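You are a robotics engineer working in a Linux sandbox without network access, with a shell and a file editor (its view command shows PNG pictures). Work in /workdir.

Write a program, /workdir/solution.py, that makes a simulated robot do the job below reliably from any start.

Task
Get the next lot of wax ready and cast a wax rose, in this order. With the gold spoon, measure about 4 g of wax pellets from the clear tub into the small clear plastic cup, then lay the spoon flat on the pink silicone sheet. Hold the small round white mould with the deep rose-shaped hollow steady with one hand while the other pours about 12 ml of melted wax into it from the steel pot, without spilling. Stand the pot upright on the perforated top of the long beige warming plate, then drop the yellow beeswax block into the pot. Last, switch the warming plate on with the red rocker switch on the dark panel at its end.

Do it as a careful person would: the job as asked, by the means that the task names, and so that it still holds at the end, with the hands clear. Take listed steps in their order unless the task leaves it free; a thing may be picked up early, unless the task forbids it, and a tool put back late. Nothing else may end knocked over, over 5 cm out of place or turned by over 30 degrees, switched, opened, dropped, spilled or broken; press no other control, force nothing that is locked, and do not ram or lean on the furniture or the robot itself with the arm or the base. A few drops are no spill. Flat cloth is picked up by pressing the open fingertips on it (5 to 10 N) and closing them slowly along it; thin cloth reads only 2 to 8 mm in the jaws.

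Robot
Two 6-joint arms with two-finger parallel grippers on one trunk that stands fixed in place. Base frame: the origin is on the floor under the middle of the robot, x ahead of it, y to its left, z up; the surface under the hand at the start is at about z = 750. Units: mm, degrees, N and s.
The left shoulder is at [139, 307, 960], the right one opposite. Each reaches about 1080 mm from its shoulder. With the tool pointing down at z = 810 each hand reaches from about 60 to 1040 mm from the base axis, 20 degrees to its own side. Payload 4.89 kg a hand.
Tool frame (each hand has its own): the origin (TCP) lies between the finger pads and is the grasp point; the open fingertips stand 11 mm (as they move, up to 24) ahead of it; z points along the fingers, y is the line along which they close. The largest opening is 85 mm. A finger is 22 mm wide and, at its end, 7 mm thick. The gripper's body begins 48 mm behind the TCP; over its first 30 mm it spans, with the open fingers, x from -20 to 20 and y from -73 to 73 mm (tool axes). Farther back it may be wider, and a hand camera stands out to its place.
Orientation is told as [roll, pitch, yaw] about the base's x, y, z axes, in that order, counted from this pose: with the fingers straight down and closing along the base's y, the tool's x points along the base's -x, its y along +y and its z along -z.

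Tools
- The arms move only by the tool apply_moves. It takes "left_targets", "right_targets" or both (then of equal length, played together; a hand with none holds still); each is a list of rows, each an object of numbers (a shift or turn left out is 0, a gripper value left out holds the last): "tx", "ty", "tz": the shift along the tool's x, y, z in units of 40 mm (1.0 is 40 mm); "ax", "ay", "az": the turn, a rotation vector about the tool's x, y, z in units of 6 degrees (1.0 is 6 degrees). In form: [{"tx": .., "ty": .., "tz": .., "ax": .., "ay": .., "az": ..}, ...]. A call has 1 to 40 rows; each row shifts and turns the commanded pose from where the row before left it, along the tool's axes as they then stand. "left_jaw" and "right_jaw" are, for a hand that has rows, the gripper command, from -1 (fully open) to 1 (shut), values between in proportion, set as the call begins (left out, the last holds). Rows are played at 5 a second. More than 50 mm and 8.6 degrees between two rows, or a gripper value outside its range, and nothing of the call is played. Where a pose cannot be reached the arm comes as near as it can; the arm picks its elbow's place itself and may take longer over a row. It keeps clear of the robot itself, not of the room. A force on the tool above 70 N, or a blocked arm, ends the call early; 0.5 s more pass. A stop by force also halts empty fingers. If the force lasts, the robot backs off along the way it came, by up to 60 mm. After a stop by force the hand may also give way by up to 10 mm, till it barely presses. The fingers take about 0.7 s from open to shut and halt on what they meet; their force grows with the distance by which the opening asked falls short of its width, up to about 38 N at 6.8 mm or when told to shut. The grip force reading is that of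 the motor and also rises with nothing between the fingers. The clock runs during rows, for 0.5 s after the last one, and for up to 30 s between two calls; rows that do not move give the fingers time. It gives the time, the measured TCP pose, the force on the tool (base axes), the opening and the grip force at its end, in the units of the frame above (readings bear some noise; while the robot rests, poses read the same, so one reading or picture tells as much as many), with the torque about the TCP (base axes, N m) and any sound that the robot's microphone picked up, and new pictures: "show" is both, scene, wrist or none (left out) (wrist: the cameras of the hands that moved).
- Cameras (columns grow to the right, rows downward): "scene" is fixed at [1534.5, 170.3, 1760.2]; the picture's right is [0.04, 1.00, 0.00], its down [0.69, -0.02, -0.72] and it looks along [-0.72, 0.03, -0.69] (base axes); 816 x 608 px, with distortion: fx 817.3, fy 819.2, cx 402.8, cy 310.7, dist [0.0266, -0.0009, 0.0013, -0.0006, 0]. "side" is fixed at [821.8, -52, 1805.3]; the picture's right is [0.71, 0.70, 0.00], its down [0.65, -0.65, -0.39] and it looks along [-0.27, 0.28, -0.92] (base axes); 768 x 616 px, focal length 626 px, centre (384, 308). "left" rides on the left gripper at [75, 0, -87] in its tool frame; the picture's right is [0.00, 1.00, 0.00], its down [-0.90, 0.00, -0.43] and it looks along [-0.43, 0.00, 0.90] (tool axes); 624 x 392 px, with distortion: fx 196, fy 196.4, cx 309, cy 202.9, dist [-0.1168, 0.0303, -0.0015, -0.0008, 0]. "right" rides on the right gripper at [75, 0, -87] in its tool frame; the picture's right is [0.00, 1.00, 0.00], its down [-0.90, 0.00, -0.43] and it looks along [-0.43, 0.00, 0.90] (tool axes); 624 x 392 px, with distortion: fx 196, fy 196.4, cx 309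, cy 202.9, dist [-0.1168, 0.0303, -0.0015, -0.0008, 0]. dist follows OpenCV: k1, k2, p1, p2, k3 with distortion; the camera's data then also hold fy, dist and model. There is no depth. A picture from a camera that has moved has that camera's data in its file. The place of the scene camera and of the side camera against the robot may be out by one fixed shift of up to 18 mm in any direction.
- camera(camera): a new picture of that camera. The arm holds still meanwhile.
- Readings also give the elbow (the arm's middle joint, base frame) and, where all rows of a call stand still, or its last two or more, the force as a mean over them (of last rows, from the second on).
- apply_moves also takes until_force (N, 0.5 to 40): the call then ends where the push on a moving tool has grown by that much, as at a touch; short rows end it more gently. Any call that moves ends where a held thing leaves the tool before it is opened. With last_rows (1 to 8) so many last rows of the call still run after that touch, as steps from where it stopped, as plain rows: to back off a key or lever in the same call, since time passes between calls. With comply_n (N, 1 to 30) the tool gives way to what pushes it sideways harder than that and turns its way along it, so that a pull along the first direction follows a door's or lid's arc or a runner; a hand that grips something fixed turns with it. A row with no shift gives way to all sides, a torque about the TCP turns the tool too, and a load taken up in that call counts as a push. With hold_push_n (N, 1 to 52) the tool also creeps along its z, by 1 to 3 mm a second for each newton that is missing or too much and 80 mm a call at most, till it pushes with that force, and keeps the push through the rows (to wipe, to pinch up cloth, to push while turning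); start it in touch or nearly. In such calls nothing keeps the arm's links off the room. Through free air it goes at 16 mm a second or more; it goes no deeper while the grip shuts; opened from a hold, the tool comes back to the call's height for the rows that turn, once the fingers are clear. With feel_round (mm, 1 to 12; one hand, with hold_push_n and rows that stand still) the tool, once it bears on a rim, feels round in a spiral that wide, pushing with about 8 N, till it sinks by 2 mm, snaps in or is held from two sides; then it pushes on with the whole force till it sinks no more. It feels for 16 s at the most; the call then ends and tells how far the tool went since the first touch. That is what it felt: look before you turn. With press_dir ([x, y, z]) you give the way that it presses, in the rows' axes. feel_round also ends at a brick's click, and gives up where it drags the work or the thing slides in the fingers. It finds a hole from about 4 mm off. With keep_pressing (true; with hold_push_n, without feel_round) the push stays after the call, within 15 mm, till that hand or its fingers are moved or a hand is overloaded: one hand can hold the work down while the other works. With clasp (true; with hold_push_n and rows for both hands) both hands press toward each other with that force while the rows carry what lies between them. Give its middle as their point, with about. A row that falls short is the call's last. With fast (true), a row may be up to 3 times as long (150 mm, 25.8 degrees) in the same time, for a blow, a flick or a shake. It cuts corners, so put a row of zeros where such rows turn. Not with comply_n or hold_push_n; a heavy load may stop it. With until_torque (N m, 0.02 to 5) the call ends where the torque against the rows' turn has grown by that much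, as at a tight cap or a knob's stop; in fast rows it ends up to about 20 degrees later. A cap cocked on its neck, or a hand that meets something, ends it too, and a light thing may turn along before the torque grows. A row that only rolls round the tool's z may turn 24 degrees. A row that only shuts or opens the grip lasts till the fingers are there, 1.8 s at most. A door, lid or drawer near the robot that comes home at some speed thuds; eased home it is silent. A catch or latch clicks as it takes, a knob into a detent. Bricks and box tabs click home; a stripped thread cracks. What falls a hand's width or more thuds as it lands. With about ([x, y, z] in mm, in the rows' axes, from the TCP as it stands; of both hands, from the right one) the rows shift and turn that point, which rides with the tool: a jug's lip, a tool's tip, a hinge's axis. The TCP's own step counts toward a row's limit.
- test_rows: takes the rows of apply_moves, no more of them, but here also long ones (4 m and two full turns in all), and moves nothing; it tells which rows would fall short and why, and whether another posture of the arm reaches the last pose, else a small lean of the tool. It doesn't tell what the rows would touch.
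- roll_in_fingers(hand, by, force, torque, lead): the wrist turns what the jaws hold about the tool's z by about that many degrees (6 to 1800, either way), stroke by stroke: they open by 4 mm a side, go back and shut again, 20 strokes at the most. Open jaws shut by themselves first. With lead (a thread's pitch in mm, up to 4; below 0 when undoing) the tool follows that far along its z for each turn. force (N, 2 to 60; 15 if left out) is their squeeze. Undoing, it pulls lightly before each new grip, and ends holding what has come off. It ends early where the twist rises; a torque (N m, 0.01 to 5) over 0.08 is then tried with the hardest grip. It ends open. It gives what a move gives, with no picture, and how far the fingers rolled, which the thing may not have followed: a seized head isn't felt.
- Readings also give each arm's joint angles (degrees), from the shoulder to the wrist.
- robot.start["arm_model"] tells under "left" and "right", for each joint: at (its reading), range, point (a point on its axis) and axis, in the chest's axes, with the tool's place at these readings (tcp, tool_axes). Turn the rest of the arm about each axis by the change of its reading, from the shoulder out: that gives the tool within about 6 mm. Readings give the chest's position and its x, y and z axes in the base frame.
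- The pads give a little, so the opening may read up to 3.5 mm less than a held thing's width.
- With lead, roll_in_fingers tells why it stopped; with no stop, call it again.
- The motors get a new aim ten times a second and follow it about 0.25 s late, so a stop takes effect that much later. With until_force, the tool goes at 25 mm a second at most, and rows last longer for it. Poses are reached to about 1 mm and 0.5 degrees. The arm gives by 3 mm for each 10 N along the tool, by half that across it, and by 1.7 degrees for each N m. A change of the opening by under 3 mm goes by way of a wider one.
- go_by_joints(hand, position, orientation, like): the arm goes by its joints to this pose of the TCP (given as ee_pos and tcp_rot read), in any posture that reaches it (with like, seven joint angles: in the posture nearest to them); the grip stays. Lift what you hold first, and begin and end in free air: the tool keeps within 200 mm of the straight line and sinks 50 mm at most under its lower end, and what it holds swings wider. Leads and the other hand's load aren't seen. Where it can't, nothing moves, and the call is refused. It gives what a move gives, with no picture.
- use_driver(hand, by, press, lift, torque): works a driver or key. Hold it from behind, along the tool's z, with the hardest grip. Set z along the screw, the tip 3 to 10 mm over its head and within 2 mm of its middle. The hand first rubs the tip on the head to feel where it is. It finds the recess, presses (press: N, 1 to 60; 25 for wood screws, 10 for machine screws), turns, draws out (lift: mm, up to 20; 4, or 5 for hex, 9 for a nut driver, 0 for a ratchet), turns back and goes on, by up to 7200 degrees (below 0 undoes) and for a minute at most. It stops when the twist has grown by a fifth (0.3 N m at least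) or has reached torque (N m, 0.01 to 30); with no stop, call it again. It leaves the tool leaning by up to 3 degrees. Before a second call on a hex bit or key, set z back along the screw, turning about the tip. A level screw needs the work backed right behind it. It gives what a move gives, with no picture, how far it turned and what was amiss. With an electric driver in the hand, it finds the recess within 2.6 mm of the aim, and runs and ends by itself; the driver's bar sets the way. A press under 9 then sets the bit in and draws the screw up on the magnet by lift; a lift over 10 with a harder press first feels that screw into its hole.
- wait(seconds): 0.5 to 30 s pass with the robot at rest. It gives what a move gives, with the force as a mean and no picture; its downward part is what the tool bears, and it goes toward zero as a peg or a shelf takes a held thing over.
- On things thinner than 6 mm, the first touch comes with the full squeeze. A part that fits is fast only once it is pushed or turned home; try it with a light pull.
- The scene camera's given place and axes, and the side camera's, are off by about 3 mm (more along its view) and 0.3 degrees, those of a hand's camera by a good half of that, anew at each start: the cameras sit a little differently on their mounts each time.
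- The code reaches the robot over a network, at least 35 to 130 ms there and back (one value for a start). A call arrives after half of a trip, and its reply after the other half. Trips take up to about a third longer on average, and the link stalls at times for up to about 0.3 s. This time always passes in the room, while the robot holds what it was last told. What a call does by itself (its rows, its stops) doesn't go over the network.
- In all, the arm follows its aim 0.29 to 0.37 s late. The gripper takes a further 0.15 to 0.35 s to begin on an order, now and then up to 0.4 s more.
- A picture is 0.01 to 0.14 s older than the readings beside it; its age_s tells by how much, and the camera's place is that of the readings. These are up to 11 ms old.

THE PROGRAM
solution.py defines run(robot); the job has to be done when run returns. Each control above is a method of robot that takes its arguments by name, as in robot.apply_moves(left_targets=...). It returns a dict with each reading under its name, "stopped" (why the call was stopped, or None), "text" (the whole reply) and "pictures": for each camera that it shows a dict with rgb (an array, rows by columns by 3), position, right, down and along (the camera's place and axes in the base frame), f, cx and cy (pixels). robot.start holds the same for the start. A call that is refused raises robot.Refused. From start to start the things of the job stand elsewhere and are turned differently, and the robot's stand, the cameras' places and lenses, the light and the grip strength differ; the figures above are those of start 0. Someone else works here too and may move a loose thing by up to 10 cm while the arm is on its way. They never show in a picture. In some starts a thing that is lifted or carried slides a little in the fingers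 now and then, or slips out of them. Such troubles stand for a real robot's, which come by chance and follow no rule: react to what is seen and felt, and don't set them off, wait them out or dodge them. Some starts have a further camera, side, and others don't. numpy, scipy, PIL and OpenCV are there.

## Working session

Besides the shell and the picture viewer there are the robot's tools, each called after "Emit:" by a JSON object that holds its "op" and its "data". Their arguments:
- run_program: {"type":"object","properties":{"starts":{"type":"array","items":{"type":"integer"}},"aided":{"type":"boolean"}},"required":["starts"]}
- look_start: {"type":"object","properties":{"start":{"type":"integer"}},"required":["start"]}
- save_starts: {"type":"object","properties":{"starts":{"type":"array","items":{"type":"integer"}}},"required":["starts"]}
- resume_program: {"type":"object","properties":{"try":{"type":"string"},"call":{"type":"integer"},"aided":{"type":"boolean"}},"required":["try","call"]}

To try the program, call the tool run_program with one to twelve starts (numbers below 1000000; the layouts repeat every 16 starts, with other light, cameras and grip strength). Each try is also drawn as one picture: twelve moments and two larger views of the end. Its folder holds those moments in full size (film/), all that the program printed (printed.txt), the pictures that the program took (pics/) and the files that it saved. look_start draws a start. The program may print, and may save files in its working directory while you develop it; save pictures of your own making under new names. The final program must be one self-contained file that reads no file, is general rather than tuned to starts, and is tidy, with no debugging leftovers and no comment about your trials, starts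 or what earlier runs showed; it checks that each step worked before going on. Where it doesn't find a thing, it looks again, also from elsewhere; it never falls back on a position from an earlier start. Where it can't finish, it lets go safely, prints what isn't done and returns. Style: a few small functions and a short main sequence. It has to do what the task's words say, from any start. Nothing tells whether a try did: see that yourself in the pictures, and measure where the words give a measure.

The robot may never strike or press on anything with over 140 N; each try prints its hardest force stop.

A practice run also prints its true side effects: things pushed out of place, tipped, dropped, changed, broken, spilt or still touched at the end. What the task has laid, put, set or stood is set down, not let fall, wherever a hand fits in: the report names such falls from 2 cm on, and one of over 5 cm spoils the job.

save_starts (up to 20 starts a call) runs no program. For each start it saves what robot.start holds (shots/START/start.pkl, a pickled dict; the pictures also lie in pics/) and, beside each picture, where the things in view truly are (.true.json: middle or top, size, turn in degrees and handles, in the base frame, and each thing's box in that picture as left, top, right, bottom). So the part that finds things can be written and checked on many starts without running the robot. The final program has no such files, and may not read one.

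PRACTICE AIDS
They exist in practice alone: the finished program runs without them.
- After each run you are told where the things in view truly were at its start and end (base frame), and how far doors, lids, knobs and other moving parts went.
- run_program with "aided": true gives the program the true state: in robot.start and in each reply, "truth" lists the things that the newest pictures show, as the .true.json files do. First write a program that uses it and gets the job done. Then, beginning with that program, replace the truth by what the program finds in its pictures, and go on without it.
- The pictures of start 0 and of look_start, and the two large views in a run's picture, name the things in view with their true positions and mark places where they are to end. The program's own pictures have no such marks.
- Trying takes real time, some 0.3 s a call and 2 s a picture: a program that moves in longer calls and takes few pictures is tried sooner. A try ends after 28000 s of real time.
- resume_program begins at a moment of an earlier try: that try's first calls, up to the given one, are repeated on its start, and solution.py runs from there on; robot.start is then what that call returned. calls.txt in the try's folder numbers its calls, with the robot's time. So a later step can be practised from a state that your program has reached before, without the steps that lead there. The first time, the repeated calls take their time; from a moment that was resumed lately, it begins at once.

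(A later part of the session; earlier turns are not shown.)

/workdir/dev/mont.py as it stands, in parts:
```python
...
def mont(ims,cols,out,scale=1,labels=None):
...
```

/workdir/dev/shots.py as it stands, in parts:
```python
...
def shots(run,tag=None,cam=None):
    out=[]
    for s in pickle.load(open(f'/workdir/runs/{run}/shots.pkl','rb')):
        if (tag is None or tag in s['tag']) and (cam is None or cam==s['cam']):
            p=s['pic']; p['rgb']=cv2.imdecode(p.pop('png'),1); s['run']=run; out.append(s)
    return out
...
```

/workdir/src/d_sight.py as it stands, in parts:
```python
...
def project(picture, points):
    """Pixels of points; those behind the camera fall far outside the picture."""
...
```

Emit:
{"op": "run_program", "data": {"starts": [48,49,50,67,68,53,55,56,57,58,59,62], "aided": true}}

```text
start 48: the program ran to its end; ended at 518 s after 193 calls; force stops 0; side effects: spilled 4 ml or g; something was spilt; picture: runs/015_start48/film.png
truly, at the start (base frame, mm): gold wax spoon middle [354.0, 311.0, 753.0], turned 86.0 degrees; tub of wax pellets middle [455.0, 546.0, 785.0], turned 37.0 degrees; small weighing cup middle [530.0, 136.0, 773.0], turned -88.0 degrees; pink silicone mould sheet middle [849.0, 475.0, 754.0], turned -89.0 degrees; steel melting pot middle [500.0, -90.0, 788.0], turned -90.0 degrees; white rose mould middle [623.0, -62.0, 768.0], turned 1.0 degrees; warming plate top top [776.0, 248.0, 859.0], turned -90.0 degrees; yellow beeswax block middle [490.0, 302.0, 758.0], turned 68.0 degrees; red warming plate switch middle [837.0, 412.0, 781.0], turned to -10.0 degrees (shut -10.0, open 10.0); warming plate minus key middle [727.0, 407.0, 781.0], slid to -0.0 (shut 0.0, open 2.0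); warming plate plus key middle [752.0, 408.0, 781.0], slid to -0.0 (shut 0.0, open 2.0); white wax petal middle [741.0, 621.0, 771.0], turned -73.0 degrees; white petal veiner middle [741.0, 621.0, 760.0], turned -73.0 degrees; orange modelling tool middle [817.0, 589.0, 760.0], turned -132.0 degrees; hot plate knob middle [785.0, 688.0, 773.0], turned to 0.0 degrees (shut 0.0, open 240.0)
truly, at the end (base frame, mm): gold wax spoon middle [849.0, 477.0, 761.0], turned 166.0 degrees; tub of wax pellets middle [456.0, 548.0, 785.0], turned 37.0 degrees; small weighing cup middle [530.0, 134.0, 779.0], turned -87.0 degrees; pink silicone mould sheet middle [850.0, 475.0, 754.0], turned -89.0 degrees; steel melting pot middle [773.0, 206.0, 897.0], turned -114.0 degrees; white rose mould middle [625.0, -62.0, 768.0], turned 2.0 degrees; warming plate top top [776.0, 248.0, 859.0], turned -90.0 degrees; yellow beeswax block middle [789.0, 243.0, 871.0], turned 67.0 degrees; red warming plate switch middle [837.0, 412.0, 781.0], turned to 10.0 degrees (shut -10.0, open 10.0); warming plate middle [788.0, 263.0, 804.0], turned -88.0 degrees; fan button middle [804.0, 41.0, 779.0], slid to -0.0 (shut 0.0, open 2.0); blue hand fan middle [825.0, 47.0, 768.0], turned -74.0 degrees; fan rotor middle [873.0, 61.0, 768.0], turned to 0.0 degrees (shut 0.0, open 360.0); warming plate minus key middle [727.0, 407.0, 781.0], slid to -0.0 (shut 0.0, open 2.0); warming plate plus key middle [752.0, 408.0, 781.0], slid to -0.0 (shut 0.0, open 2.0); warming plate cord middle [699.0, -240.0, 757.0]
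truly, parts that move: red warming plate switch turns from -10 (shut) to 10 (open) degrees: -10 at the start, -10 to 10 on the way, 10 at the end; warming plate minus key slides from 0 (shut) to 2 (open) mm: -0 at the start, -0 to -0 on the way, -0 at the end; warming plate plus key slides from 0 (shut) to 2 (open) mm: -0 at the start, -0 to -0 on the way, -0 at the end; hot plate knob turns from 0 (shut) to 240 (open) degrees: 0 at the start, 0 to 0 on the way, 0 at the end; fan button slides from 0 (shut) to 2 (open) mm: -0 at the start, -0 to -0 on the way, -0 at the end; dial turns from 0 (shut) to 355 (open) degrees: 0 at the start, 0 to 0 on the way, 0 at the end; ring clamp screw turns from 0 (shut) to 360 (open) degrees: 0 at the start, 0 to 0 on the way, 0 at the end; microscope carriage slides from 0 (shut) to 85 (open) mm: 0.1 at the start, 0.1 to 0.1 on the way, 0.1 at the end

start 49: the program ran to its end; ended at 424 s after 162 calls; force stops 0; side effects: spilled 4 ml or g; something was spilt; picture: runs/015_start49/film.png
truly, at the start (base frame, mm): gold wax spoon middle [407.0, 460.0, 753.0], turned 149.0 degrees; tub of wax pellets middle [585.0, 543.0, 785.0], turned 124.0 degrees; small weighing cup middle [380.0, 225.0, 773.0], turned 115.0 degrees; pink silicone mould sheet middle [850.0, 475.0, 754.0], turned -89.0 degrees; steel melting pot middle [470.0, -83.0, 788.0], turned -90.0 degrees; white rose mould middle [627.0, -298.0, 768.0], turned -108.0 degrees; warming plate top top [777.0, 247.0, 859.0], turned -90.0 degrees; yellow beeswax block middle [489.0, 193.0, 758.0], turned 85.0 degrees; red warming plate switch middle [837.0, 412.0, 781.0], turned to -10.0 degrees (shut -10.0, open 10.0); warming plate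 cord middle [699.0, -240.0, 757.0]; fan button middle [804.0, 41.0, 779.0], slid to -0.0 (shut 0.0, open 2.0); warming plate minus key middle [727.0, 407.0, 781.0], slid to -0.0 (shut 0.0, open 2.0); warming plate plus key middle [752.0, 408.0, 781.0], slid to -0.0 (shut 0.0, open 2.0); blue hand fan middle [825.0, 47.0, 768.0], turned -74.0 degrees; white wax petal middle [741.0, 621.0, 771.0], turned -73.0 degrees
truly, at the end (base frame, mm): gold wax spoon middle [849.0, 476.0, 761.0], turned 1.0 degrees; tub of wax pellets middle [583.0, 544.0, 785.0], turned 123.0 degrees; small weighing cup middle [377.0, 226.0, 779.0], turned 117.0 degrees; pink silicone mould sheet middle [850.0, 475.0, 754.0], turned -89.0 degrees; steel melting pot middle [758.0, 211.0, 897.0], turned -118.0 degrees; white rose mould middle [629.0, -297.0, 768.0], turned -109.0 degrees; warming plate top top [777.0, 247.0, 859.0], turned -90.0 degrees; yellow beeswax block middle [775.0, 243.0, 871.0], turned 89.0 degrees; red warming plate switch middle [837.0, 412.0, 781.0], turned to 10.0 degrees (shut -10.0, open 10.0); warming plate middle [788.0, 263.0, 804.0], turned -88.0 degrees; warming plate minus key middle [727.0, 407.0, 781.0], slid to -0.0 (shut 0.0, open 2.0); warming plate plus key middle [752.0, 408.0, 781.0], slid to -0.0 (shut 0.0, open 2.0); fan button middle [804.0, 41.0, 779.0], slid to -0.0 (shut 0.0, open 2.0); warming plate plug middle [773.0, -558.0, 807.0], turned -90.0 degrees; dial middle [800.0, -390.0, 798.0], turned to 0.0 degrees (shut 0.0, open 355.0); warming plate cord middle [699.0, -240.0, 757.0]
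truly, parts that move: red warming plate switch turns from -10 (shut) to 10 (open) degrees: -10 at the start, -10 to 10 on the way, 10 at the end; fan button slides from 0 (shut) to 2 (open) mm: -0 at the start, -0 to -0 on the way, -0 at the end; warming plate minus key slides from 0 (shut) to 2 (open) mm: -0 at the start, -0 to -0 on the way, -0 at the end; warming plate plus key slides from 0 (shut) to 2 (open) mm: -0 at the start, -0 to -0 on the way, -0 at the end; dial turns from 0 (shut) to 355 (open) degrees: 0 at the start, 0 to 0 on the way, 0 at the end; ring clamp screw turns from 0 (shut) to 360 (open) degrees: 0 at the start, 0 to 0 on the way, 0 at the end; microscope carriage slides from 0 (shut) to 85 (open) mm: 0.1 at the start, 0.1 to 0.1 on the way, 0.1 at the end; hot plate knob turns from 0 (shut) to 240 (open) degrees: 0 at the start, 0 to 0 on the way, 0 at the end

start 50: the program ran to its end; ended at 550 s after 217 calls; force stops 0; side effects: weighing cup tipped; spilled 4 ml or g; weighing cup was pushed out of place; weighing cup was dropped, not set down; something was spilt; picture: runs/015_start50/film.png
truly, at the start (base frame, mm): gold wax spoon middle [467.0, 523.0, 753.0], turned 16.0 degrees; tub of wax pellets middle [468.0, 388.0, 785.0], turned -161.0 degrees; small weighing cup middle [353.0, 162.0, 773.0], turned 35.0 degrees; pink silicone mould sheet middle [800.0, 475.0, 754.0], turned -89.0 degrees; steel melting pot middle [379.0, -126.0, 788.0], turned 98.0 degrees; white rose mould middle [579.0, -167.0, 768.0], turned -179.0 degrees; warming plate top top [727.0, 247.0, 859.0], turned -90.0 degrees; yellow beeswax block middle [308.0, 317.0, 758.0], turned 10.0 degrees; red warming plate switch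 middle [787.0, 412.0, 781.0], turned to -10.0 degrees (shut -10.0, open 10.0); fan button middle [754.0, 41.0, 779.0], slid to -0.0 (shut 0.0, open 2.0); warming plate cord middle [649.0, -240.0, 757.0]; blue hand fan middle [775.0, 47.0, 768.0], turned -74.0 degrees; warming plate minus key middle [677.0, 407.0, 781.0], slid to -0.0 (shut 0.0, open 2.0); warming plate plus key middle [702.0, 408.0, 781.0], slid to -0.0 (shut 0.0, open 2.0); fan rotor middle [823.0, 61.0, 768.0], turned to 0.0 degrees (shut 0.0, open 360.0); warming plate middle [738.0, 263.0, 804.0], turned -88.0 degrees
truly, at the end (base frame, mm): gold wax spoon middle [798.0, 477.0, 761.0], turned 1.0 degrees; tub of wax pellets middle [469.0, 391.0, 785.0], turned -162.0 degrees; small weighing cup middle [296.0, 182.0, 784.0], turned 74.0 degrees; pink silicone mould sheet middle [800.0, 475.0, 754.0], turned -89.0 degrees; steel melting pot middle [766.0, 262.0, 897.0], turned 16.0 degrees; white rose mould middle [581.0, -166.0, 768.0], turned -180.0 degrees; warming plate top top [727.0, 247.0, 859.0], turned -90.0 degrees; yellow beeswax block middle [734.0, 251.0, 871.0], turned 17.0 degrees; red warming plate switch middle [787.0, 412.0, 781.0], turned to 10.0 degrees (shut -10.0, open 10.0); warming plate plug middle [723.0, -558.0, 807.0], turned -90.0 degrees; dial middle [750.0, -390.0, 798.0], turned to 0.0 degrees (shut 0.0, open 355.0); warming plate middle [738.0, 263.0, 804.0], turned -88.0 degrees; warming plate cord middle [649.0, -240.0, 757.0]; warming plate minus key middle [677.0, 407.0, 781.0], slid to -0.0 (shut 0.0, open 2.0); kitchen timer middle [750.0, -390.0, 767.0], turned -90.0 degrees; fan button middle [754.0, 41.0, 779.0], slid to -0.0 (shut 0.0, open 2.0)
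truly, parts that move: red warming plate switch turns from -10 (shut) to 10 (open) degrees: -10 at the start, -10 to 10 on the way, 10 at the end; fan button slides from 0 (shut) to 2 (open) mm: -0 at the start, -0 to -0 on the way, -0 at the end; warming plate minus key slides from 0 (shut) to 2 (open) mm: -0 at the start, -0 to -0 on the way, -0 at the end; warming plate plus key slides from 0 (shut) to 2 (open) mm: -0 at the start, -0 to -0 on the way, -0 at the end; fan rotor turns from 0 (shut) to 360 (open) degrees: 0 at the start, 0 to 0 on the way, 0 at the end; dial turns from 0 (shut) to 355 (open) degrees: 0 at the start, 0 to 0 on the way, 0 at the end; microscope carriage slides from 0 (shut) to 85 (open) mm: 0.1 at the start, 0.1 to 0.1 on the way, 0.1 at the end; ring clamp screw turns from 0 (shut) to 360 (open) degrees: 0 at the start, 0 to 0 on the way, 0 at the end
EXC Failed('the left hand did not get there (stopped in row 11 (left hand): the held thing left the tool; the commanded pose is now the measured one)')

start 67: the program ran to its end; ended at 571 s after 211 calls; force stops 0; side effects: spilled 4 ml or g; something was spilt; picture: runs/015_start67/film.png
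truly, at the start (base frame, mm): gold wax spoon middle [386.0, 268.0, 753.0], turned 47.0 degrees; tub of wax pellets middle [433.0, 557.0, 785.0], turned -58.0 degrees; small weighing cup middle [585.0, 162.0, 773.0], turned 107.0 degrees; pink silicone mould sheet middle [850.0, 525.0, 754.0], turned -89.0 degrees; steel melting pot middle [553.0, -52.0, 788.0], turned -96.0 degrees; white rose mould middle [450.0, -280.0, 768.0], turned -144.0 degrees; warming plate top top [777.0, 297.0, 859.0], turned -90.0 degrees; yellow beeswax block middle [379.0, 80.0, 758.0], turned -103.0 degrees; warming plate cord middle [699.0, -190.0, 757.0]; fan button middle [804.0, 91.0, 779.0], slid to -0.0 (shut 0.0, open 2.0); blue hand fan middle [825.0, 97.0, 768.0], turned -74.0 degrees; dial middle [800.0, -340.0, 798.0], turned to 0.0 degrees (shut 0.0, open 355.0); warming plate middle [788.0, 313.0, 804.0], turned -88.0 degrees
truly, at the end (base frame, mm): gold wax spoon middle [848.0, 525.0, 761.0], turned 0.0 degrees; tub of wax pellets middle [434.0, 555.0, 785.0], turned -56.0 degrees; small weighing cup middle [586.0, 163.0, 779.0], turned 109.0 degrees; pink silicone mould sheet middle [850.0, 525.0, 754.0], turned -89.0 degrees; steel melting pot middle [736.0, 278.0, 897.0], turned -157.0 degrees; white rose mould middle [450.0, -280.0, 768.0], turned -144.0 degrees; warming plate top top [777.0, 297.0, 859.0], turned -90.0 degrees; yellow beeswax block middle [767.0, 294.0, 871.0], turned -115.0 degrees; fan button middle [804.0, 91.0, 779.0], slid to -0.0 (shut 0.0, open 2.0); warming plate middle [788.0, 313.0, 804.0], turned -88.0 degrees; blue hand fan middle [825.0, 97.0, 768.0], turned -74.0 degrees; fan rotor middle [873.0, 111.0, 768.0], turned to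 0.0 degrees (shut 0.0, open 360.0); black curved tweezers middle [992.0, 255.0, 752.0], turned -90.0 degrees; warming plate cord middle [699.0, -190.0, 757.0]; sprung tweezer leaf middle [1006.0, 261.0, 752.0], turned to -0.0 degrees (shut 0.0, open 6.0); warming plate plug middle [773.0, -508.0, 807.0], turned -90.0 degrees
truly, parts that move: fan button slides from 0 (shut) to 2 (open) mm: -0 at the start, -0 to -0 on the way, -0 at the end; dial turns from 0 (shut) to 355 (open) degrees: 0 at the start, 0 to 0 on the way, 0 at the end; ring clamp screw turns from 0 (shut) to 360 (open) degrees: 0 at the start, 0 to 0 on the way, 0 at the end; microscope carriage slides from 0 (shut) to 85 (open) mm: 0.1 at the start, 0.1 to 0.1 on the way, 0.1 at the end; sprung tweezer leaf turns from 0 (shut) to 6 (open) degrees: -0 at the start, -0 to -0 on the way, -0 at the end; fan rotor turns from 0 (shut) to 360 (open) degrees: 0 at the start, 0 to 0 on the way, 0 at the end; hot plate knob turns from 0 (shut) to 240 (open) degrees: 0 at the start, 0 to 0 on the way, 0 at the end; warming plate minus key slides from 0 (shut) to 2 (open) mm: -0 at the start, -0 to -0 on the way, -0 at the end

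start 68: the program ran to its end; ended at 519 s after 198 calls; force stops 0; side effects: none; picture: runs/015_start68/film.png
truly, at the start (base frame, mm): gold wax spoon middle [386.0, 240.0, 752.0], turned -160.0 degrees; tub of wax pellets middle [502.0, 519.0, 785.0], turned -132.0 degrees; small weighing cup middle [633.0, 211.0, 773.0], turned 123.0 degrees; pink silicone mould sheet middle [850.0, 475.0, 754.0], turned -89.0 degrees; steel melting pot middle [561.0, -44.0, 788.0], turned -97.0 degrees; white rose mould middle [429.0, -312.0, 768.0], turned -104.0 degrees; warming plate top top [777.0, 247.0, 859.0], turned -90.0 degrees; yellow beeswax block middle [363.0, 147.0, 758.0], turned 56.0 degrees
truly, at the end (base frame, mm): gold wax spoon middle [543.0, 235.0, 753.0], turned 105.0 degrees; tub of wax pellets middle [502.0, 516.0, 785.0], turned -133.0 degrees; small weighing cup middle [633.0, 211.0, 773.0], turned 123.0 degrees; pink silicone mould sheet middle [850.0, 475.0, 754.0], turned -89.0 degrees; steel melting pot middle [561.0, -44.0, 788.0], turned -97.0 degrees; white rose mould middle [430.0, -313.0, 768.0], turned -104.0 degrees; warming plate top top [777.0, 247.0, 859.0], turned -90.0 degrees; yellow beeswax block middle [363.0, 147.0, 758.0], turned 56.0 degrees; warming plate cord middle [699.0, -240.0, 757.0]; dial middle [800.0, -390.0, 798.0], turned to 0.0 degrees (shut 0.0, open 355.0); kitchen timer middle [800.0, -390.0, 767.0], turned -90.0 degrees; top drawer unit drawer middle [608.0, -380.0, 554.0], slid to 0.0 (shut 0.0, open 535.0); warming plate plug middle [773.0, -558.0, 807.0], turned -90.0 degrees; warming plate middle [788.0, 263.0, 804.0], turned -88.0 degrees
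truly, parts that move: fan button slides from 0 (shut) to 2 (open) mm: -0 at the start, -0 to -0 on the way, -0 at the end; dial turns from 0 (shut) to 355 (open) degrees: 0 at the start, 0 to 0 on the way, 0 at the end; ring clamp screw turns from 0 (shut) to 360 (open) degrees: 0 at the start, 0 to 0 on the way, 0 at the end; microscope carriage slides from 0 (shut) to 85 (open) mm: 0.1 at the start, 0.1 to 0.1 on the way, 0.1 at the end; sprung tweezer leaf turns from 0 (shut) to 6 (open) degrees: -0 at the start, -0 to -0 on the way, -0 at the end; hot plate knob turns from 0 (shut) to 240 (open) degrees: 0 at the start, 0 to 0 on the way, 0 at the end; fan rotor turns from 0 (shut) to 360 (open) degrees: 0 at the start, 0 to 0 on the way, 0 at the end; wick case lid turns from 0 (shut) to 125 (open) degrees: -0 at the start, -0 to -0 on the way, -0 at the end
measure_pellets: the cup does not stay put
measure_pellets: the cup does not stay put
measure_pellets: the cup does not stay put
measure_pellets: the cup does not stay put
measure_pellets: the cup does not stay put
Not done: measure 4 g of pellets into the cup; lay the spoon on the sheet; pour 12 ml of wax into the mould; stand the pot on the plate; drop the block into the pot; switch the plate on

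start 53: the program ran to its end; ended at 326 s after 138 calls; force stops 0; side effects: none; picture: runs/015_start53/film.png
truly, at the start (base frame, mm): gold wax spoon middle [548.0, 517.0, 753.0], turned 42.0 degrees; tub of wax pellets middle [557.0, 308.0, 785.0], turned -74.0 degrees; small weighing cup middle [508.0, 184.0, 773.0], turned -155.0 degrees; pink silicone mould sheet middle [849.0, 475.0, 754.0], turned -89.0 degrees; steel melting pot middle [500.0, -90.0, 788.0], turned -90.0 degrees; white rose mould middle [364.0, -251.0, 768.0], turned -128.0 degrees; warming plate top top [776.0, 248.0, 859.0], turned -90.0 degrees; yellow beeswax block middle [366.0, 108.0, 758.0], turned -130.0 degrees; white wax petal middle [741.0, 621.0, 771.0], turned -73.0 degrees; warming plate middle [788.0, 263.0, 804.0], turned -88.0 degrees; white petal veiner middle [741.0, 621.0, 760.0], turned -73.0 degrees
truly, at the end (base frame, mm): gold wax spoon middle [849.0, 475.0, 760.0], turned 1.0 degrees; tub of wax pellets middle [555.0, 308.0, 785.0], turned -75.0 degrees; small weighing cup middle [508.0, 184.0, 773.0], turned -155.0 degrees; pink silicone mould sheet middle [850.0, 475.0, 754.0], turned -89.0 degrees; steel melting pot middle [536.0, -285.0, 788.0], turned 32.0 degrees; white rose mould middle [364.0, -251.0, 768.0], turned -128.0 degrees; warming plate top top [776.0, 248.0, 859.0], turned -90.0 degrees; yellow beeswax block middle [366.0, 108.0, 758.0], turned -130.0 degrees; warming plate middle [788.0, 263.0, 804.0], turned -88.0 degrees
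truly, parts that move: fan button slides from 0 (shut) to 2 (open) mm: -0 at the start, -0 to -0 on the way, -0 at the end; dial turns from 0 (shut) to 355 (open) degrees: 0 at the start, 0 to 0 on the way, 0 at the end; ring clamp screw turns from 0 (shut) to 360 (open) degrees: 0 at the start, 0 to 0 on the way, 0 at the end; microscope carriage slides from 0 (shut) to 85 (open) mm: 0.1 at the start, 0.1 to 0.1 on the way, 0.1 at the end; sprung tweezer leaf turns from 0 (shut) to 6 (open) degrees: -0 at the start, -0 to -0 on the way, -0 at the end; hot plate knob turns from 0 (shut) to 240 (open) degrees: 0 at the start, 0 to 0 on the way, 0 at the end; red warming plate switch turns from -10 (shut) to 10 (open) degrees: -10 at the start, -10 to -10 on the way, -10 at the end; warming plate minus key slides from 0 (shut) to 2 (open) mm: -0 at the start, -0 to -0 on the way, -0 at the end
cast_rose: the right hand did not get there (out of reach)
cast_rose: the right hand has no clear way
cast_rose: the right hand has no clear way
withdraw: the right hand did not get there (out of reach)
cast_rose: the right hand has no clear way
cast_rose: the right hand has no clear way
park: the right hand has no clear way
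Not done: pour 12 ml of wax into the mould; stand the pot on the plate; drop the block into the pot; switch the plate on
EXC NoRoom('the right hand has no room to work')

start 55: the program ran to its end; ended at 428 s after 153 calls; force stops 0; side effects: none; picture: runs/015_start55/film.png
truly, at the start (base frame, mm): gold wax spoon middle [498.0, 470.0, 753.0], turned 167.0 degrees; tub of wax pellets middle [587.0, 590.0, 785.0], turned -156.0 degrees; small weighing cup middle [616.0, 173.0, 773.0], turned 26.0 degrees; pink silicone mould sheet middle [850.0, 525.0, 754.0], turned -89.0 degrees; steel melting pot middle [459.0, 41.0, 788.0], turned 178.0 degrees; white rose mould middle [418.0, -266.0, 768.0], turned 138.0 degrees; warming plate top top [777.0, 297.0, 859.0], turned -90.0 degrees; yellow beeswax block middle [354.0, 169.0, 758.0], turned 75.0 degrees; red warming plate switch middle [837.0, 462.0, 781.0], turned to -10.0 degrees (shut -10.0, open 10.0); warming plate minus key middle [727.0, 457.0, 781.0], slid to -0.0 (shut 0.0, open 2.0); warming plate plus key middle [752.0, 458.0, 781.0], slid to -0.0 (shut 0.0, open 2.0)
truly, at the end (base frame, mm): gold wax spoon middle [851.0, 526.0, 761.0], turned 1.0 degrees; tub of wax pellets middle [585.0, 585.0, 785.0], turned -156.0 degrees; small weighing cup middle [616.0, 173.0, 773.0], turned 26.0 degrees; pink silicone mould sheet middle [850.0, 525.0, 754.0], turned -89.0 degrees; steel melting pot middle [811.0, 311.0, 897.0], turned 18.0 degrees; white rose mould middle [418.0, -266.0, 768.0], turned 138.0 degrees; warming plate top top [777.0, 297.0, 859.0], turned -90.0 degrees; yellow beeswax block middle [354.0, 169.0, 758.0], turned 75.0 degrees; red warming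 plate switch middle [837.0, 462.0, 781.0], turned to -10.0 degrees (shut -10.0, open 10.0); warming plate middle [788.0, 313.0, 804.0], turned -88.0 degrees; warming plate plus key middle [752.0, 458.0, 781.0], slid to -0.0 (shut 0.0, open 2.0); black curved tweezers middle [992.0, 255.0, 752.0], turned -90.0 degrees; sprung tweezer leaf middle [1006.0, 261.0, 752.0], turned to -0.0 degrees (shut 0.0, open 6.0); warming plate minus key middle [727.0, 457.0, 781.0], slid to -0.0 (shut 0.0, open 2.0); ring clamp screw middle [1133.0, 390.0, 981.0], turned to 0.0 degrees (shut 0.0, open 360.0); fan rotor middle [873.0, 111.0, 768.0], turned to 0.0 degrees (shut 0.0, open 360.0)
truly, parts that move: red warming plate switch turns from -10 (shut) to 10 (open) degrees: -10 at the start, -10 to -10 on the way, -10 at the end; warming plate minus key slides from 0 (shut) to 2 (open) mm: -0 at the start, -0 to -0 on the way, -0 at the end; warming plate plus key slides from 0 (shut) to 2 (open) mm: -0 at the start, -0 to -0 on the way, -0 at the end; fan button slides from 0 (shut) to 2 (open) mm: -0 at the start, -0 to -0 on the way, -0 at the end; dial turns from 0 (shut) to 355 (open) degrees: 0 at the start, 0 to 0 on the way, 0 at the end; ring clamp screw turns from 0 (shut) to 360 (open) degrees: 0 at the start, 0 to 0 on the way, 0 at the end; microscope carriage slides from 0 (shut) to 85 (open) mm: 0.1 at the start, 0.1 to 0.1 on the way, 0.1 at the end; sprung tweezer leaf turns from 0 (shut) to 6 (open) degrees: -0 at the start, -0 to -0 on the way, -0 at the end
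drop_block: neither hand has room at the block
drop_block: neither hand has room at the block
drop_block: neither hand has room at the block
drop_block: neither hand has room at the block
drop_block: neither hand has room at the block
park: the left hand has no clear way
Not done: drop the block into the pot; switch the plate on

start 56: the program ran to its end; ended at 594 s after 224 calls; force stops 0; side effects: none; picture: runs/015_start56/film.png
truly, at the start (base frame, mm): gold wax spoon middle [456.0, 447.0, 753.0], turned 164.0 degrees; tub of wax pellets middle [668.0, 461.0, 785.0], turned -10.0 degrees; small weighing cup middle [500.0, 334.0, 773.0], turned -112.0 degrees; pink silicone mould sheet middle [900.0, 475.0, 754.0], turned -89.0 degrees; steel melting pot middle [550.0, -90.0, 788.0], turned -90.0 degrees; white rose mould middle [582.0, -318.0, 768.0], turned 9.0 degrees; warming plate top top [827.0, 247.0, 859.0], turned -90.0 degrees; yellow beeswax block middle [602.0, 217.0, 758.0], turned -84.0 degrees; red warming plate switch middle [887.0, 412.0, 781.0], turned to -10.0 degrees (shut -10.0, open 10.0); warming plate cord middle [749.0, -240.0, 757.0]; fan button middle [854.0, 41.0, 779.0], slid to -0.0 (shut 0.0, open 2.0)
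truly, at the end (base frame, mm): gold wax spoon middle [900.0, 477.0, 761.0], turned 165.0 degrees; tub of wax pellets middle [669.0, 462.0, 785.0], turned -10.0 degrees; small weighing cup middle [500.0, 334.0, 773.0], turned -112.0 degrees; pink silicone mould sheet middle [900.0, 475.0, 754.0], turned -89.0 degrees; steel melting pot middle [809.0, 206.0, 897.0], turned -122.0 degrees; white rose mould middle [584.0, -322.0, 768.0], turned 9.0 degrees; warming plate top top [827.0, 247.0, 859.0], turned -90.0 degrees; yellow beeswax block middle [830.0, 238.0, 871.0], turned -92.0 degrees; red warming plate switch middle [887.0, 412.0, 781.0], turned to 10.0 degrees (shut -10.0, open 10.0); warming plate cord middle [749.0, -240.0, 757.0]; dial middle [850.0, -390.0, 798.0], turned to 0.0 degrees (shut 0.0, open 355.0); kitchen timer middle [850.0, -390.0, 767.0], turned -90.0 degrees; warming plate plug middle [823.0, -558.0, 807.0], turned -90.0 degrees; wick case lid middle [1018.0, -206.0, 785.0], turned to -0.0 degrees (shut 0.0, open 125.0); cream wick case middle [1015.0, -207.0, 765.0], turned -103.0 degrees; warming plate minus key middle [777.0, 407.0, 781.0], slid to -0.0 (shut 0.0, open 2.0)
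truly, parts that move: red warming plate switch turns from -10 (shut) to 10 (open) degrees: -10 at the start, -10 to 10 on the way, 10 at the end; fan button slides from 0 (shut) to 2 (open) mm: -0 at the start, -0 to -0 on the way, -0 at the end; dial turns from 0 (shut) to 355 (open) degrees: 0 at the start, 0 to 0 on the way, 0 at the end; microscope carriage slides from 0 (shut) to 85 (open) mm: 0.1 at the start, 0.1 to 0.1 on the way, 0.1 at the end; sprung tweezer leaf turns from 0 (shut) to 6 (open) degrees: -0 at the start, -0 to -0 on the way, -0 at the end; hot plate knob turns from 0 (shut) to 240 (open) degrees: 0 at the start, 0 to 0 on the way, 0 at the end; warming plate minus key slides from 0 (shut) to 2 (open) mm: -0 at the start, -0 to -0 on the way, -0 at the end; warming plate plus key slides from 0 (shut) to 2 (open) mm: -0 at the start, -0 to -0 on the way, -0 at the end

start 57: the program ran to its end; ended at 562 s after 219 calls; force stops 0; side effects: none; picture: runs/015_start57/film.png
truly, at the start (base frame, mm): gold wax spoon middle [657.0, 249.0, 753.0], turned -50.0 degrees; tub of wax pellets middle [634.0, 517.0, 785.0], turned -137.0 degrees; small weighing cup middle [652.0, 121.0, 773.0], turned -27.0 degrees; pink silicone mould sheet middle [900.0, 475.0, 754.0], turned -89.0 degrees; steel melting pot middle [601.0, -236.0, 788.0], turned 111.0 degrees; white rose mould middle [407.0, -284.0, 768.0], turned -177.0 degrees; warming plate top top [827.0, 247.0, 859.0], turned -90.0 degrees; yellow beeswax block middle [438.0, 245.0, 758.0], turned -101.0 degrees; warming plate cord middle [749.0, -240.0, 757.0]
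truly, at the end (base frame, mm): gold wax spoon middle [897.0, 475.0, 761.0], turned 166.0 degrees; tub of wax pellets middle [633.0, 518.0, 785.0], turned -137.0 degrees; small weighing cup middle [652.0, 121.0, 773.0], turned -27.0 degrees; pink silicone mould sheet middle [900.0, 475.0, 754.0], turned -89.0 degrees; steel melting pot middle [786.0, 229.0, 897.0], turned -173.0 degrees; white rose mould middle [407.0, -284.0, 768.0], turned -176.0 degrees; warming plate top top [827.0, 247.0, 859.0], turned -90.0 degrees; yellow beeswax block middle [825.0, 230.0, 871.0], turned -96.0 degrees; red warming plate switch middle [887.0, 412.0, 781.0], turned to 10.0 degrees (shut -10.0, open 10.0); warming plate minus key middle [777.0, 407.0, 781.0], slid to -0.0 (shut 0.0, open 2.0); warming plate plus key middle [802.0, 408.0, 781.0], slid to -0.0 (shut 0.0, open 2.0)
truly, parts that move: dial turns from 0 (shut) to 355 (open) degrees: 0 at the start, 0 to 0 on the way, 0 at the end; ring clamp screw turns from 0 (shut) to 360 (open) degrees: 0 at the start, 0 to 0 on the way, 0 at the end; microscope carriage slides from 0 (shut) to 85 (open) mm: 0.1 at the start, 0.1 to 0.1 on the way, 0.1 at the end; sprung tweezer leaf turns from 0 (shut) to 6 (open) degrees: -0 at the start, -0 to -0 on the way, -0 at the end; fan button slides from 0 (shut) to 2 (open) mm: -0 at the start, -0 to -0 on the way, -0 at the end; fan rotor turns from 0 (shut) to 360 (open) degrees: 0 at the start, 0 to 0 on the way, 0 at the end; hot plate knob turns from 0 (shut) to 240 (open) degrees: 0 at the start, 0 to 0 on the way, 0 at the end; wick case lid turns from 0 (shut) to 125 (open) degrees: -0 at the start, -0 to -0 on the way, -0 at the end
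measure_pellets: the spoon slipped out of the left hand
measure_pellets: the spoon slipped out of the left hand

start 58: the program ran to its end; ended at 469 s after 182 calls; force stops 0; side effects: none; picture: runs/015_start58/film.png
truly, at the start (base frame, mm): gold wax spoon middle [490.0, 263.0, 753.0], turned 144.0 degrees; tub of wax pellets middle [467.0, 514.0, 785.0], turned 170.0 degrees; small weighing cup middle [598.0, 424.0, 773.0], turned 154.0 degrees; pink silicone mould sheet middle [799.0, 475.0, 754.0], turned -89.0 degrees; steel melting pot middle [519.0, 25.0, 788.0], turned 94.0 degrees; white rose mould middle [434.0, -336.0, 768.0], turned -44.0 degrees; warming plate top top [726.0, 248.0, 859.0], turned -90.0 degrees; yellow beeswax block middle [326.0, -108.0, 758.0], turned 62.0 degrees; red warming plate switch middle [787.0, 412.0, 781.0], turned to -10.0 degrees (shut -10.0, open 10.0); warming plate middle [738.0, 263.0, 804.0], turned -88.0 degrees; warming plate cord middle [649.0, -240.0, 757.0]; fan button middle [754.0, 41.0, 779.0], slid to -0.0 (shut 0.0, open 2.0)
truly, at the end (base frame, mm): gold wax spoon middle [798.0, 475.0, 761.0], turned 2.0 degrees; tub of wax pellets middle [465.0, 520.0, 785.0], turned 170.0 degrees; small weighing cup middle [598.0, 424.0, 773.0], turned 154.0 degrees; pink silicone mould sheet middle [799.0, 475.0, 754.0], turned -89.0 degrees; steel melting pot middle [729.0, 208.0, 897.0], turned -91.0 degrees; white rose mould middle [435.0, -337.0, 768.0], turned -43.0 degrees; warming plate top top [726.0, 248.0, 859.0], turned -90.0 degrees; yellow beeswax block middle [730.0, 249.0, 871.0], turned 60.0 degrees; red warming plate switch middle [787.0, 412.0, 781.0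], turned to 10.0 degrees (shut -10.0, open 10.0); warming plate minus key middle [677.0, 407.0, 781.0], slid to -0.0 (shut 0.0, open 2.0); warming plate plus key middle [702.0, 408.0, 781.0], slid to -0.0 (shut 0.0, open 2.0); warming plate plug middle [724.0, -558.0, 807.0], turned -90.0 degrees; dial middle [750.0, -390.0, 798.0], turned to 0.0 degrees (shut 0.0, open 355.0); warming plate cord middle [649.0, -240.0, 757.0]; warming plate middle [738.0, 263.0, 804.0], turned -88.0 degrees; kitchen timer middle [750.0, -390.0, 767.0], turned -90.0 degrees
truly, parts that move: red warming plate switch turns from -10 (shut) to 10 (open) degrees: -10 at the start, -10 to 10 on the way, 10 at the end; fan button slides from 0 (shut) to 2 (open) mm: -0 at the start, -0 to -0 on the way, -0 at the end; fan rotor turns from 0 (shut) to 360 (open) degrees: 0 at the start, 0 to 0 on the way, 0 at the end; dial turns from 0 (shut) to 355 (open) degrees: 0 at the start, 0 to 0 on the way, 0 at the end; ring clamp screw turns from 0 (shut) to 360 (open) degrees: 0 at the start, 0 to 0 on the way, 0 at the end; microscope carriage slides from 0 (shut) to 85 (open) mm: 0.1 at the start, 0.1 to 0.1 on the way, 0.1 at the end; sprung tweezer leaf turns from 0 (shut) to 6 (open) degrees: -0 at the start, -0 to -0 on the way, -0 at the end; hot plate knob turns from 0 (shut) to 240 (open) degrees: 0 at the start, 0 to 0 on the way, 0 at the end

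start 59: the program ran to its end; ended at 487 s after 189 calls; force stops 0; side effects: none; picture: runs/015_start59/film.png
truly, at the start (base frame, mm): gold wax spoon middle [498.0, 595.0, 753.0], turned 143.0 degrees; tub of wax pellets middle [580.0, 327.0, 785.0], turned 172.0 degrees; small weighing cup middle [577.0, 156.0, 773.0], turned 168.0 degrees; pink silicone mould sheet middle [850.0, 525.0, 754.0], turned -89.0 degrees; steel melting pot middle [449.0, -9.0, 788.0], turned 163.0 degrees; white rose mould middle [458.0, -205.0, 768.0], turned -73.0 degrees; warming plate top top [777.0, 297.0, 859.0], turned -90.0 degrees; yellow beeswax block middle [496.0, 215.0, 758.0], turned 56.0 degrees
truly, at the end (base frame, mm): gold wax spoon middle [848.0, 526.0, 761.0], turned 1.0 degrees; tub of wax pellets middle [580.0, 327.0, 785.0], turned 172.0 degrees; small weighing cup middle [577.0, 156.0, 773.0], turned 168.0 degrees; pink silicone mould sheet middle [850.0, 525.0, 754.0], turned -89.0 degrees; steel melting pot middle [760.0, 260.0, 897.0], turned -129.0 degrees; white rose mould middle [458.0, -205.0, 768.0], turned -73.0 degrees; warming plate top top [777.0, 297.0, 859.0], turned -90.0 degrees; yellow beeswax block middle [788.0, 296.0, 871.0], turned 54.0 degrees; red warming plate switch middle [837.0, 462.0, 781.0], turned to 10.0 degrees (shut -10.0, open 10.0); warming plate minus key middle [727.0, 457.0, 781.0], slid to -0.0 (shut 0.0, open 2.0); warming plate plug middle [773.0, -508.0, 807.0], turned -90.0 degrees; warming plate plus key middle [752.0, 458.0, 781.0], slid to -0.0 (shut 0.0, open 2.0); warming plate middle [788.0, 313.0, 804.0], turned -88.0 degrees; dial middle [800.0, -340.0, 798.0], turned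 to 0.0 degrees (shut 0.0, open 355.0)
truly, parts that move: fan button slides from 0 (shut) to 2 (open) mm: -0 at the start, -0 to -0 on the way, -0 at the end; dial turns from 0 (shut) to 355 (open) degrees: 0 at the start, 0 to 0 on the way, 0 at the end; ring clamp screw turns from 0 (shut) to 360 (open) degrees: 0 at the start, 0 to 0 on the way, 0 at the end; microscope carriage slides from 0 (shut) to 85 (open) mm: 0.1 at the start, 0.1 to 0.1 on the way, 0.1 at the end; sprung tweezer leaf turns from 0 (shut) to 6 (open) degrees: -0 at the start, -0 to -0 on the way, -0 at the end; fan rotor turns from 0 (shut) to 360 (open) degrees: 0 at the start, 0 to 0 on the way, 0 at the end; hot plate knob turns from 0 (shut) to 240 (open) degrees: 0 at the start, 0 to 0 on the way, 0 at the end; wick case lid turns from 0 (shut) to 125 (open) degrees: -0 at the start, -0 to -0 on the way, -0 at the end

start 62: the program ran to its end; ended at 453 s after 171 calls; force stops 0; side effects: none; picture: runs/015_start62/film.png
truly, at the start (base frame, mm): gold wax spoon middle [447.0, 224.0, 753.0], turned 164.0 degrees; tub of wax pellets middle [473.0, 437.0, 785.0], turned -160.0 degrees; small weighing cup middle [652.0, 90.0, 773.0], turned -159.0 degrees; pink silicone mould sheet middle [900.0, 475.0, 754.0], turned -89.0 degrees; steel melting pot middle [479.0, -221.0, 788.0], turned -80.0 degrees; white rose mould middle [673.0, -76.0, 768.0], turned 9.0 degrees; warming plate top top [827.0, 247.0, 859.0], turned -90.0 degrees; yellow beeswax block middle [451.0, 90.0, 758.0], turned 68.0 degrees; red warming plate switch middle [887.0, 412.0, 781.0], turned to -10.0 degrees (shut -10.0, open 10.0); warming plate cord middle [749.0, -240.0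, 757.0]; fan button middle [854.0, 41.0, 779.0], slid to -0.0 (shut 0.0, open 2.0); warming plate minus key middle [777.0, 407.0, 781.0], slid to -0.0 (shut 0.0, open 2.0); blue hand fan middle [875.0, 47.0, 768.0], turned -74.0 degrees; warming plate plus key middle [802.0, 408.0, 781.0], slid to -0.0 (shut 0.0, open 2.0); dial middle [850.0, -390.0, 798.0], turned to 0.0 degrees (shut 0.0, open 355.0); fan rotor middle [923.0, 61.0, 768.0], turned to 0.0 degrees (shut 0.0, open 360.0)
truly, at the end (base frame, mm): gold wax spoon middle [901.0, 476.0, 761.0], turned 164.0 degrees; tub of wax pellets middle [471.0, 437.0, 785.0], turned -160.0 degrees; small weighing cup middle [652.0, 90.0, 773.0], turned -159.0 degrees; pink silicone mould sheet middle [900.0, 475.0, 754.0], turned -89.0 degrees; steel melting pot middle [802.0, 216.0, 897.0], turned -133.0 degrees; white rose mould middle [676.0, -77.0, 768.0], turned 12.0 degrees; warming plate top top [827.0, 247.0, 859.0], turned -90.0 degrees; yellow beeswax block middle [832.0, 246.0, 871.0], turned 64.0 degrees; red warming plate switch middle [887.0, 412.0, 781.0], turned to 10.0 degrees (shut -10.0, open 10.0); warming plate minus key middle [777.0, 407.0, 781.0], slid to -0.0 (shut 0.0, open 2.0); warming plate plus key middle [802.0, 408.0, 781.0], slid to -0.0 (shut 0.0, open 2.0)
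truly, parts that move: red warming plate switch turns from -10 (shut) to 10 (open) degrees: -10 at the start, -10 to 10 on the way, 10 at the end; fan button slides from 0 (shut) to 2 (open) mm: -0 at the start, -0 to -0 on the way, -0 at the end; warming plate minus key slides from 0 (shut) to 2 (open) mm: -0 at the start, -0 to -0 on the way, -0 at the end; warming plate plus key slides from 0 (shut) to 2 (open) mm: -0 at the start, -0 to -0 on the way, -0 at the end; dial turns from 0 (shut) to 355 (open) degrees: 0 at the start, 0 to 0 on the way, 0 at the end; fan rotor turns from 0 (shut) to 360 (open) degrees: 0 at the start, 0 to 0 on the way, 0 at the end; ring clamp screw turns from 0 (shut) to 360 (open) degrees: 0 at the start, 0 to 0 on the way, 0 at the end; microscope carriage slides from 0 (shut) to 85 (open) mm: 0.1 at the start, 0.1 to 0.1 on the way, 0.1 at the end
```

```bash
cd /workdir; cat > dev/sum.sh <<'E'
for d in runs/$1*; do echo -n "${d:14} "; awk '/>> tip_into_cup/{g=$4} />> wax_cast/{s=s sprintf(" %.1f",$3)} />> pour_once/{s=s sprintf(" [%.1f]",$5); az=$3} /pour_once (l|r) /{h=$4} /click/{c++} />> pot_seated False/{pf++} />> FAILED/{f++} END{print "g",g,h,az,s,"clicks",c+0,"unseated",pf+0,"failed",f+0}' $d/log.txt; done
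E
bash dev/sum.sh 015; grep -h "leant\|thud\|touch" runs/015*/log.txt | grep -v "as was asked" | cut -c1-260; grep "find_close cup" runs/015_start68/log.txt | head -20
```

```text
48 g 4.29 r 40  0.0 [49.5] 0.0 [51.0] 0.0 [52.5] 9.1 [52.6] 9.1 [53.1] 12.9 clicks 1 unseated 0 failed 0
49 g 3.7 l 250  0.0 [49.5] 0.0 [51.0] 0.0 [52.5] 19.0 clicks 1 unseated 0 failed 0
50 g 3.85 l 350  0.0 [49.5] 0.0 [51.0] 2.4 [52.5] 5.7 [53.5] 11.3 clicks 1 unseated 0 failed 1
53 g 3.99    clicks 0 unseated 0 failed 8
55 g 4.01 l 190  0.0 [49.5] 0.0 [51.0] 0.0 [52.5] 5.7 [53.4] 16.4 clicks 0 unseated 0 failed 16
56 g 3.66 r 20  0.0 [49.5] 0.0 [51.0] 0.0 [52.5] 6.8 [53.2] 8.1 [53.8] 14.8 clicks 1 unseated 0 failed 0
57 g 3.91 l 190  0.0 [49.5] 0.0 [51.0] 0.0 [52.5] 9.4 [52.6] 11.3 clicks 1 unseated 0 failed 2
58 g 4.2 r 20  0.0 [49.5] 0.0 [51.0] 0.0 [52.5] 7.7 [53.0] 10.7 [53.1] 11.0 clicks 1 unseated 0 failed 0
59 g 3.91 r 50  0.0 [49.5] 0.0 [51.0] 0.0 [52.5] 9.7 [52.6] 13.6 clicks 1 unseated 0 failed 0
62 g 3.72 r 30  0.0 [49.5] 0.0 [51.0] 2.6 [52.5] 7.0 [53.2] 10.4 [53.3] 11.0 clicks 1 unseated 0 failed 0
67 g 3.66 l 190  0.0 [49.5] 0.0 [51.0] 0.0 [52.5] 7.2 [53.1] 10.4 [53.2] 12.6 clicks 1 unseated 0 failed 0
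68 g     clicks 0 unseated 0 failed 5
217 550.2  l 11 [351.2, 157.6, 776.1] [0.1, 62.0, -74.6] F [-0.2, 0.1, 0.1] w 39.8 0.0 ['heard: thud', 'stopped in row 11 (left hand): the held thing left the tool; the commanded pose is now the measured one']
>> find_close cup NONE
>> find_close cup NONE
>> find_close cup [631.36, 208.34, 750.0] 0 moved 212.0 err [-1.64, -2.66]
>> find_close cup NONE
>> find_close cup [630.1, 212.97, 750.0] 0 moved 5.0 err [-2.9, 1.97]
>> find_close cup NONE
>> find_close cup [631.78, 215.89, 750.0] 0 moved 3.0 err [-1.22, 4.89]
>> find_close cup NONE
>> find_close cup [630.56, 215.97, 750.0] 0 moved 1.0 err [-2.44, 4.97]
>> find_close cup NONE
>> find_close cup [632.7, 215.36, 750.0] 0 moved 2.0 err [-0.3, 4.36]
>> find_close cup NONE
>> find_close cup [631.44, 216.7, 750.0] 0 moved 2.0 err [-1.56, 5.7]
>> find_close cup NONE
>> find_close cup [632.85, 215.65, 750.0] 0 moved 2.0 err [-0.15, 4.65]
>> find_close cup NONE
>> find_close cup [632.29, 216.06, 750.0] 0 moved 1.0 err [-0.71, 5.06]
>> find_close cup NONE
>> find_close cup [630.76, 214.78, 750.0] 0 moved 2.0 err [-2.24, 3.78]
>> find_close cup NONE
```

```bash
cd /workdir; grep -B7 -A3 "FAILED the right hand did not" runs/015_start53/log.txt | cut -c1-330 | head -24; echo; grep -B7 -A1 "FAILED" runs/015_start55/log.txt | cut -c1-200 | head -10; grep -B2 -A3 "slipped" runs/015_start57/log.txt | cut -c1-200
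```

```text
108 256.2 attempt/works/cast_rose/take_pot l 1 [501.4, -118.1, 837.6] [-0.1, 19.7, -90.2] F [0.0, 0.2, -2.0] w 35.7 17.2 
109 266.4 attempt/works/cast_rose/hold_mould/travel l 40 [497.5, -330.7, 832.1] [-0.3, 19.6, 29.7] F [-0.3, 0.0, -2.6] w 35.7 17.8 
110 271.9 attempt/works/cast_rose/hold_mould/travel r 21 [319.2, -208.9, 850.2] [0.4, 62.0, 135.4] F [0.6, -0.2, 0.2] w 84.9 0.0 
111 272.8 attempt/works/cast_rose/hold_mould/locate/search/look r 1 [319.4, -209.0, 850.2] [0.4, 61.9, 135.3] F [-0.2, -0.1, -0.5] w 84.9 0.1 
>> find_close mould [364.23, -250.16, 750.0] 3 moved 3.0 err [0.23, 0.84]
112 274.5 attempt/works/cast_rose/hold_mould r 4 [327.8, -213.7, 804.7] [0.4, 62.0, 135.3] F [-0.1, 0.2, 0.2] w 84.9 0.0 
113 276.9 attempt/works/cast_rose/hold_mould r 6 [352.0, -238.1, 783.3] [0.4, 61.9, 135.3] F [0.6, -0.3, 0.4] w 84.9 0.2 
>> FAILED the right hand did not get there (out of reach)
114 278.6 attempt/works/withdraw r 5 [352.0, -238.0, 783.4] [0.4, 61.9, 135.3] F [-0.6, 0.2, -0.5] w 84.9 0.2 
115 280.9 attempt/works/withdraw r 8 [311.7, -197.9, 862.5] [0.4, 62.0, 135.3] F [0.3, -0.3, -0.3] w 84.9 0.0 
116 282.5 attempt/works/withdraw l 4 [497.9, -331.7, 863.2] [-0.3, 19.6, 29.7] F [0.3, 0.6, -2.0] w 35.7 17.9 
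--
121 290.3 attempt/works/withdraw l 4 [496.8, -330.5, 893.4] [-0.3, 19.6, 29.7] F [-0.4, 0.4, -2.0] w 35.7 17.9 
122 291.2 attempt/works/cast_rose/take_pot/pot_seated/look l 1 [496.8, -330.5, 893.2] [-0.3, 19.6, 29.7] F [-0.6, 0.1, -1.3] w 35.7 17.9 
>> pot_seated True [74.73, -0.26, 38.98] [0.36, 2.35, 0.29]
123 292.2 attempt/works/cast_rose/take_pot l 1 [496.8, -330.5, 893.6] [-0.3, 19.6, 29.7] F [-1.3, 0.5, -2.5] w 35.7 17.8 
>> FAILED the right hand has no clear way
124 294.6 attempt/works/withdraw r 5 [271.6, -156.4, 933.3] [0.4, 61.9, 135.3] F [0.0, -0.1, -0.3] w 84.9 0.0 
125 296.1 attempt/works/withdraw r 7 [248.5, -134.5, 960.4] [0.4, 61.9, 135.3] F [0.6, -0.4, -0.8] w 84.9 0.0 
>> FAILED the right hand did not get there (out of reach)
126 297.6 attempt/works/withdraw l 4 [497.7, -330.1, 923.6] [-0.3, 19.6, 29.7] F [0.0, 0.3, -2.1] w 35.7 17.6 
127 298.6 attempt/works/cast_rose/take_pot/pot_seated/look l 1 [497.7, -330.2, 923.8] [-0.3, 19.6, 29.7] F [-0.4, 0.8, -2.6] w 35.7 18.2 
>> pot_seated True [74.73, -0.26, 38.98] [0.36, 2.35, 0.29]

148 418.9 attempt/works/stand_pot l 1 [845.0, 316.2, 924.8] [-0.2, 15.9, 15.6] F [-0.6, -0.3, -2.6] w 33.6 26.6 
149 420.6 attempt/works/stand_pot/set_down l 4 [845.4, 316.7, 906.2] [-0.2, 15.9, 15.6] F [-0.3, 0.4, -1.6] w 33.6 26.4 
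150 422.9 attempt/works/stand_pot/set_down l 22 [845.4, 316.2, 897.0] [-0.2, 15.9, 15.6] F [-0.5, -0.3, -1.8] w 33.6 26.8 ["stopped in row 9 (left hand): the force on the tool changed by as much as wa
151 425.1 attempt/works/stand_pot/set_down/let_go l 5 [845.0, 316.9, 896.8] [-0.2, 15.9, 15.6] F [-0.8, 0.0, -0.4] w 49.8 0.0 
152 427.2 attempt/works/stand_pot/set_down/let_go l 6 [866.0, 322.3, 975.0] [-0.3, 15.6, 15.7] F [-0.1, -0.4, -0.5] w 49.8 0.1 
153 428.2 attempt/works/stand_pot/locate/search/look l 1 [865.9, 322.2, 975.3] [-0.3, 15.6, 15.6] F [-1.0, 0.5, 0.0] w 49.8 0.1 
>> find_close pot [770.02, 299.32, 859.0] 17 moved 3.0 err [-1.98, 0.99]
>> FAILED the left hand has no room to work
>> FAILED the left hand has no clear way
>> FAILED neither hand has room at the block
18 46.8 attempt/works/measure_pellets/take_spoon/pick_up l 8 [684.3, 216.7, 843.6] [0.0, 0.1, -50.2] F [1.0, 0.1, 0.0] w 4.6 0.0 
19 47.9 attempt/works/measure_pellets/take_spoon/spoonful/look l 1 [684.2, 216.7, 843.5] [0.0, 0.1, -50.2] F [0.2, -0.1, -0.1] w 0.0 28.8 ['stopped in row 1 (left hand): the held thing left the tool; 
>> FAILED the spoon slipped out of the left hand
20 50.0 attempt/works/withdraw l 5 [684.3, 216.7, 843.5] [0.0, 0.1, -50.2] F [0.0, 0.0, -0.2] w 20.2 0.0 
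21 52.5 attempt/works/withdraw l 9 [685.6, 216.5, 951.3] [0.0, 0.0, -50.2] F [-0.6, -0.4, -0.8] w 20.2 0.0 
22 55.1 attempt/works/measure_pellets/take_spoon/pick_up/approach/travel l 6 [682.9, 217.1, 866.1] [-0.1, 0.1, -50.2] F [0.5, 0.5, -0.9] w 22.3 0.1 
--
27 63.9 attempt/works/measure_pellets/take_spoon/pick_up l 6 [681.3, 219.2, 774.3] [0.0, 0.1, -51.1] F [-0.4, 0.2, 1.9] w 4.4 36.0 
28 66.2 attempt/works/measure_pellets/take_spoon/pick_up l 8 [679.9, 220.0, 844.6] [0.0, 0.1, -51.1] F [0.1, -0.6, 0.2] w 0.0 29.0 
>> FAILED the spoon slipped out of the left hand
29 68.5 attempt/works/withdraw l 5 [679.8, 220.0, 844.6] [0.0, 0.1, -51.1] F [-0.4, 0.2, -0.3] w 19.8 0.0 
30 71.0 attempt/works/withdraw l 9 [683.2, 221.1, 953.6] [0.0, 0.0, -51.1] F [0.2, -0.2, 0.2] w 19.8 0.0 
31 72.9 attempt/works/measure_pellets/take_spoon/pick_up/approach/travel l 6 [682.1, 220.5, 863.5] [0.0, 0.0, -51.1] F [0.7, -0.7, -0.5] w 22.1 0.0 
```

```bash
cd /workdir; cat > /tmp/a.py <<'E'
import sys; sys.path.insert(0,'/workdir')
from dev.D import *
ims=[];lab=[]
for r in ('015_start49','015_start55','015_start56','015_start48'):
    S=shots(r,tag='wax_cast')[-3:]
    for s in S:
        u,v=project(s['pic'],s['things']['mould'][:3,3]+[0,0,25]).astype(int)
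        im=bgr(s,(u-65,v-60,u+65,v+60)).astype(np.float32)
        t=np.log(cv2.GaussianBlur(im,(0,0),.8)+12)@np.float32([-.3,1,-.7]); t=np.clip((t-np.median(t))*2500+128,0,255).astype(np.uint8)
        ims+=[im.astype(np.uint8),t]; lab+=[r[9:],'']
mont(ims,6,'/tmp/m.png',2,lab)
E
python /tmp/a.py
```

```text
(no output)
```

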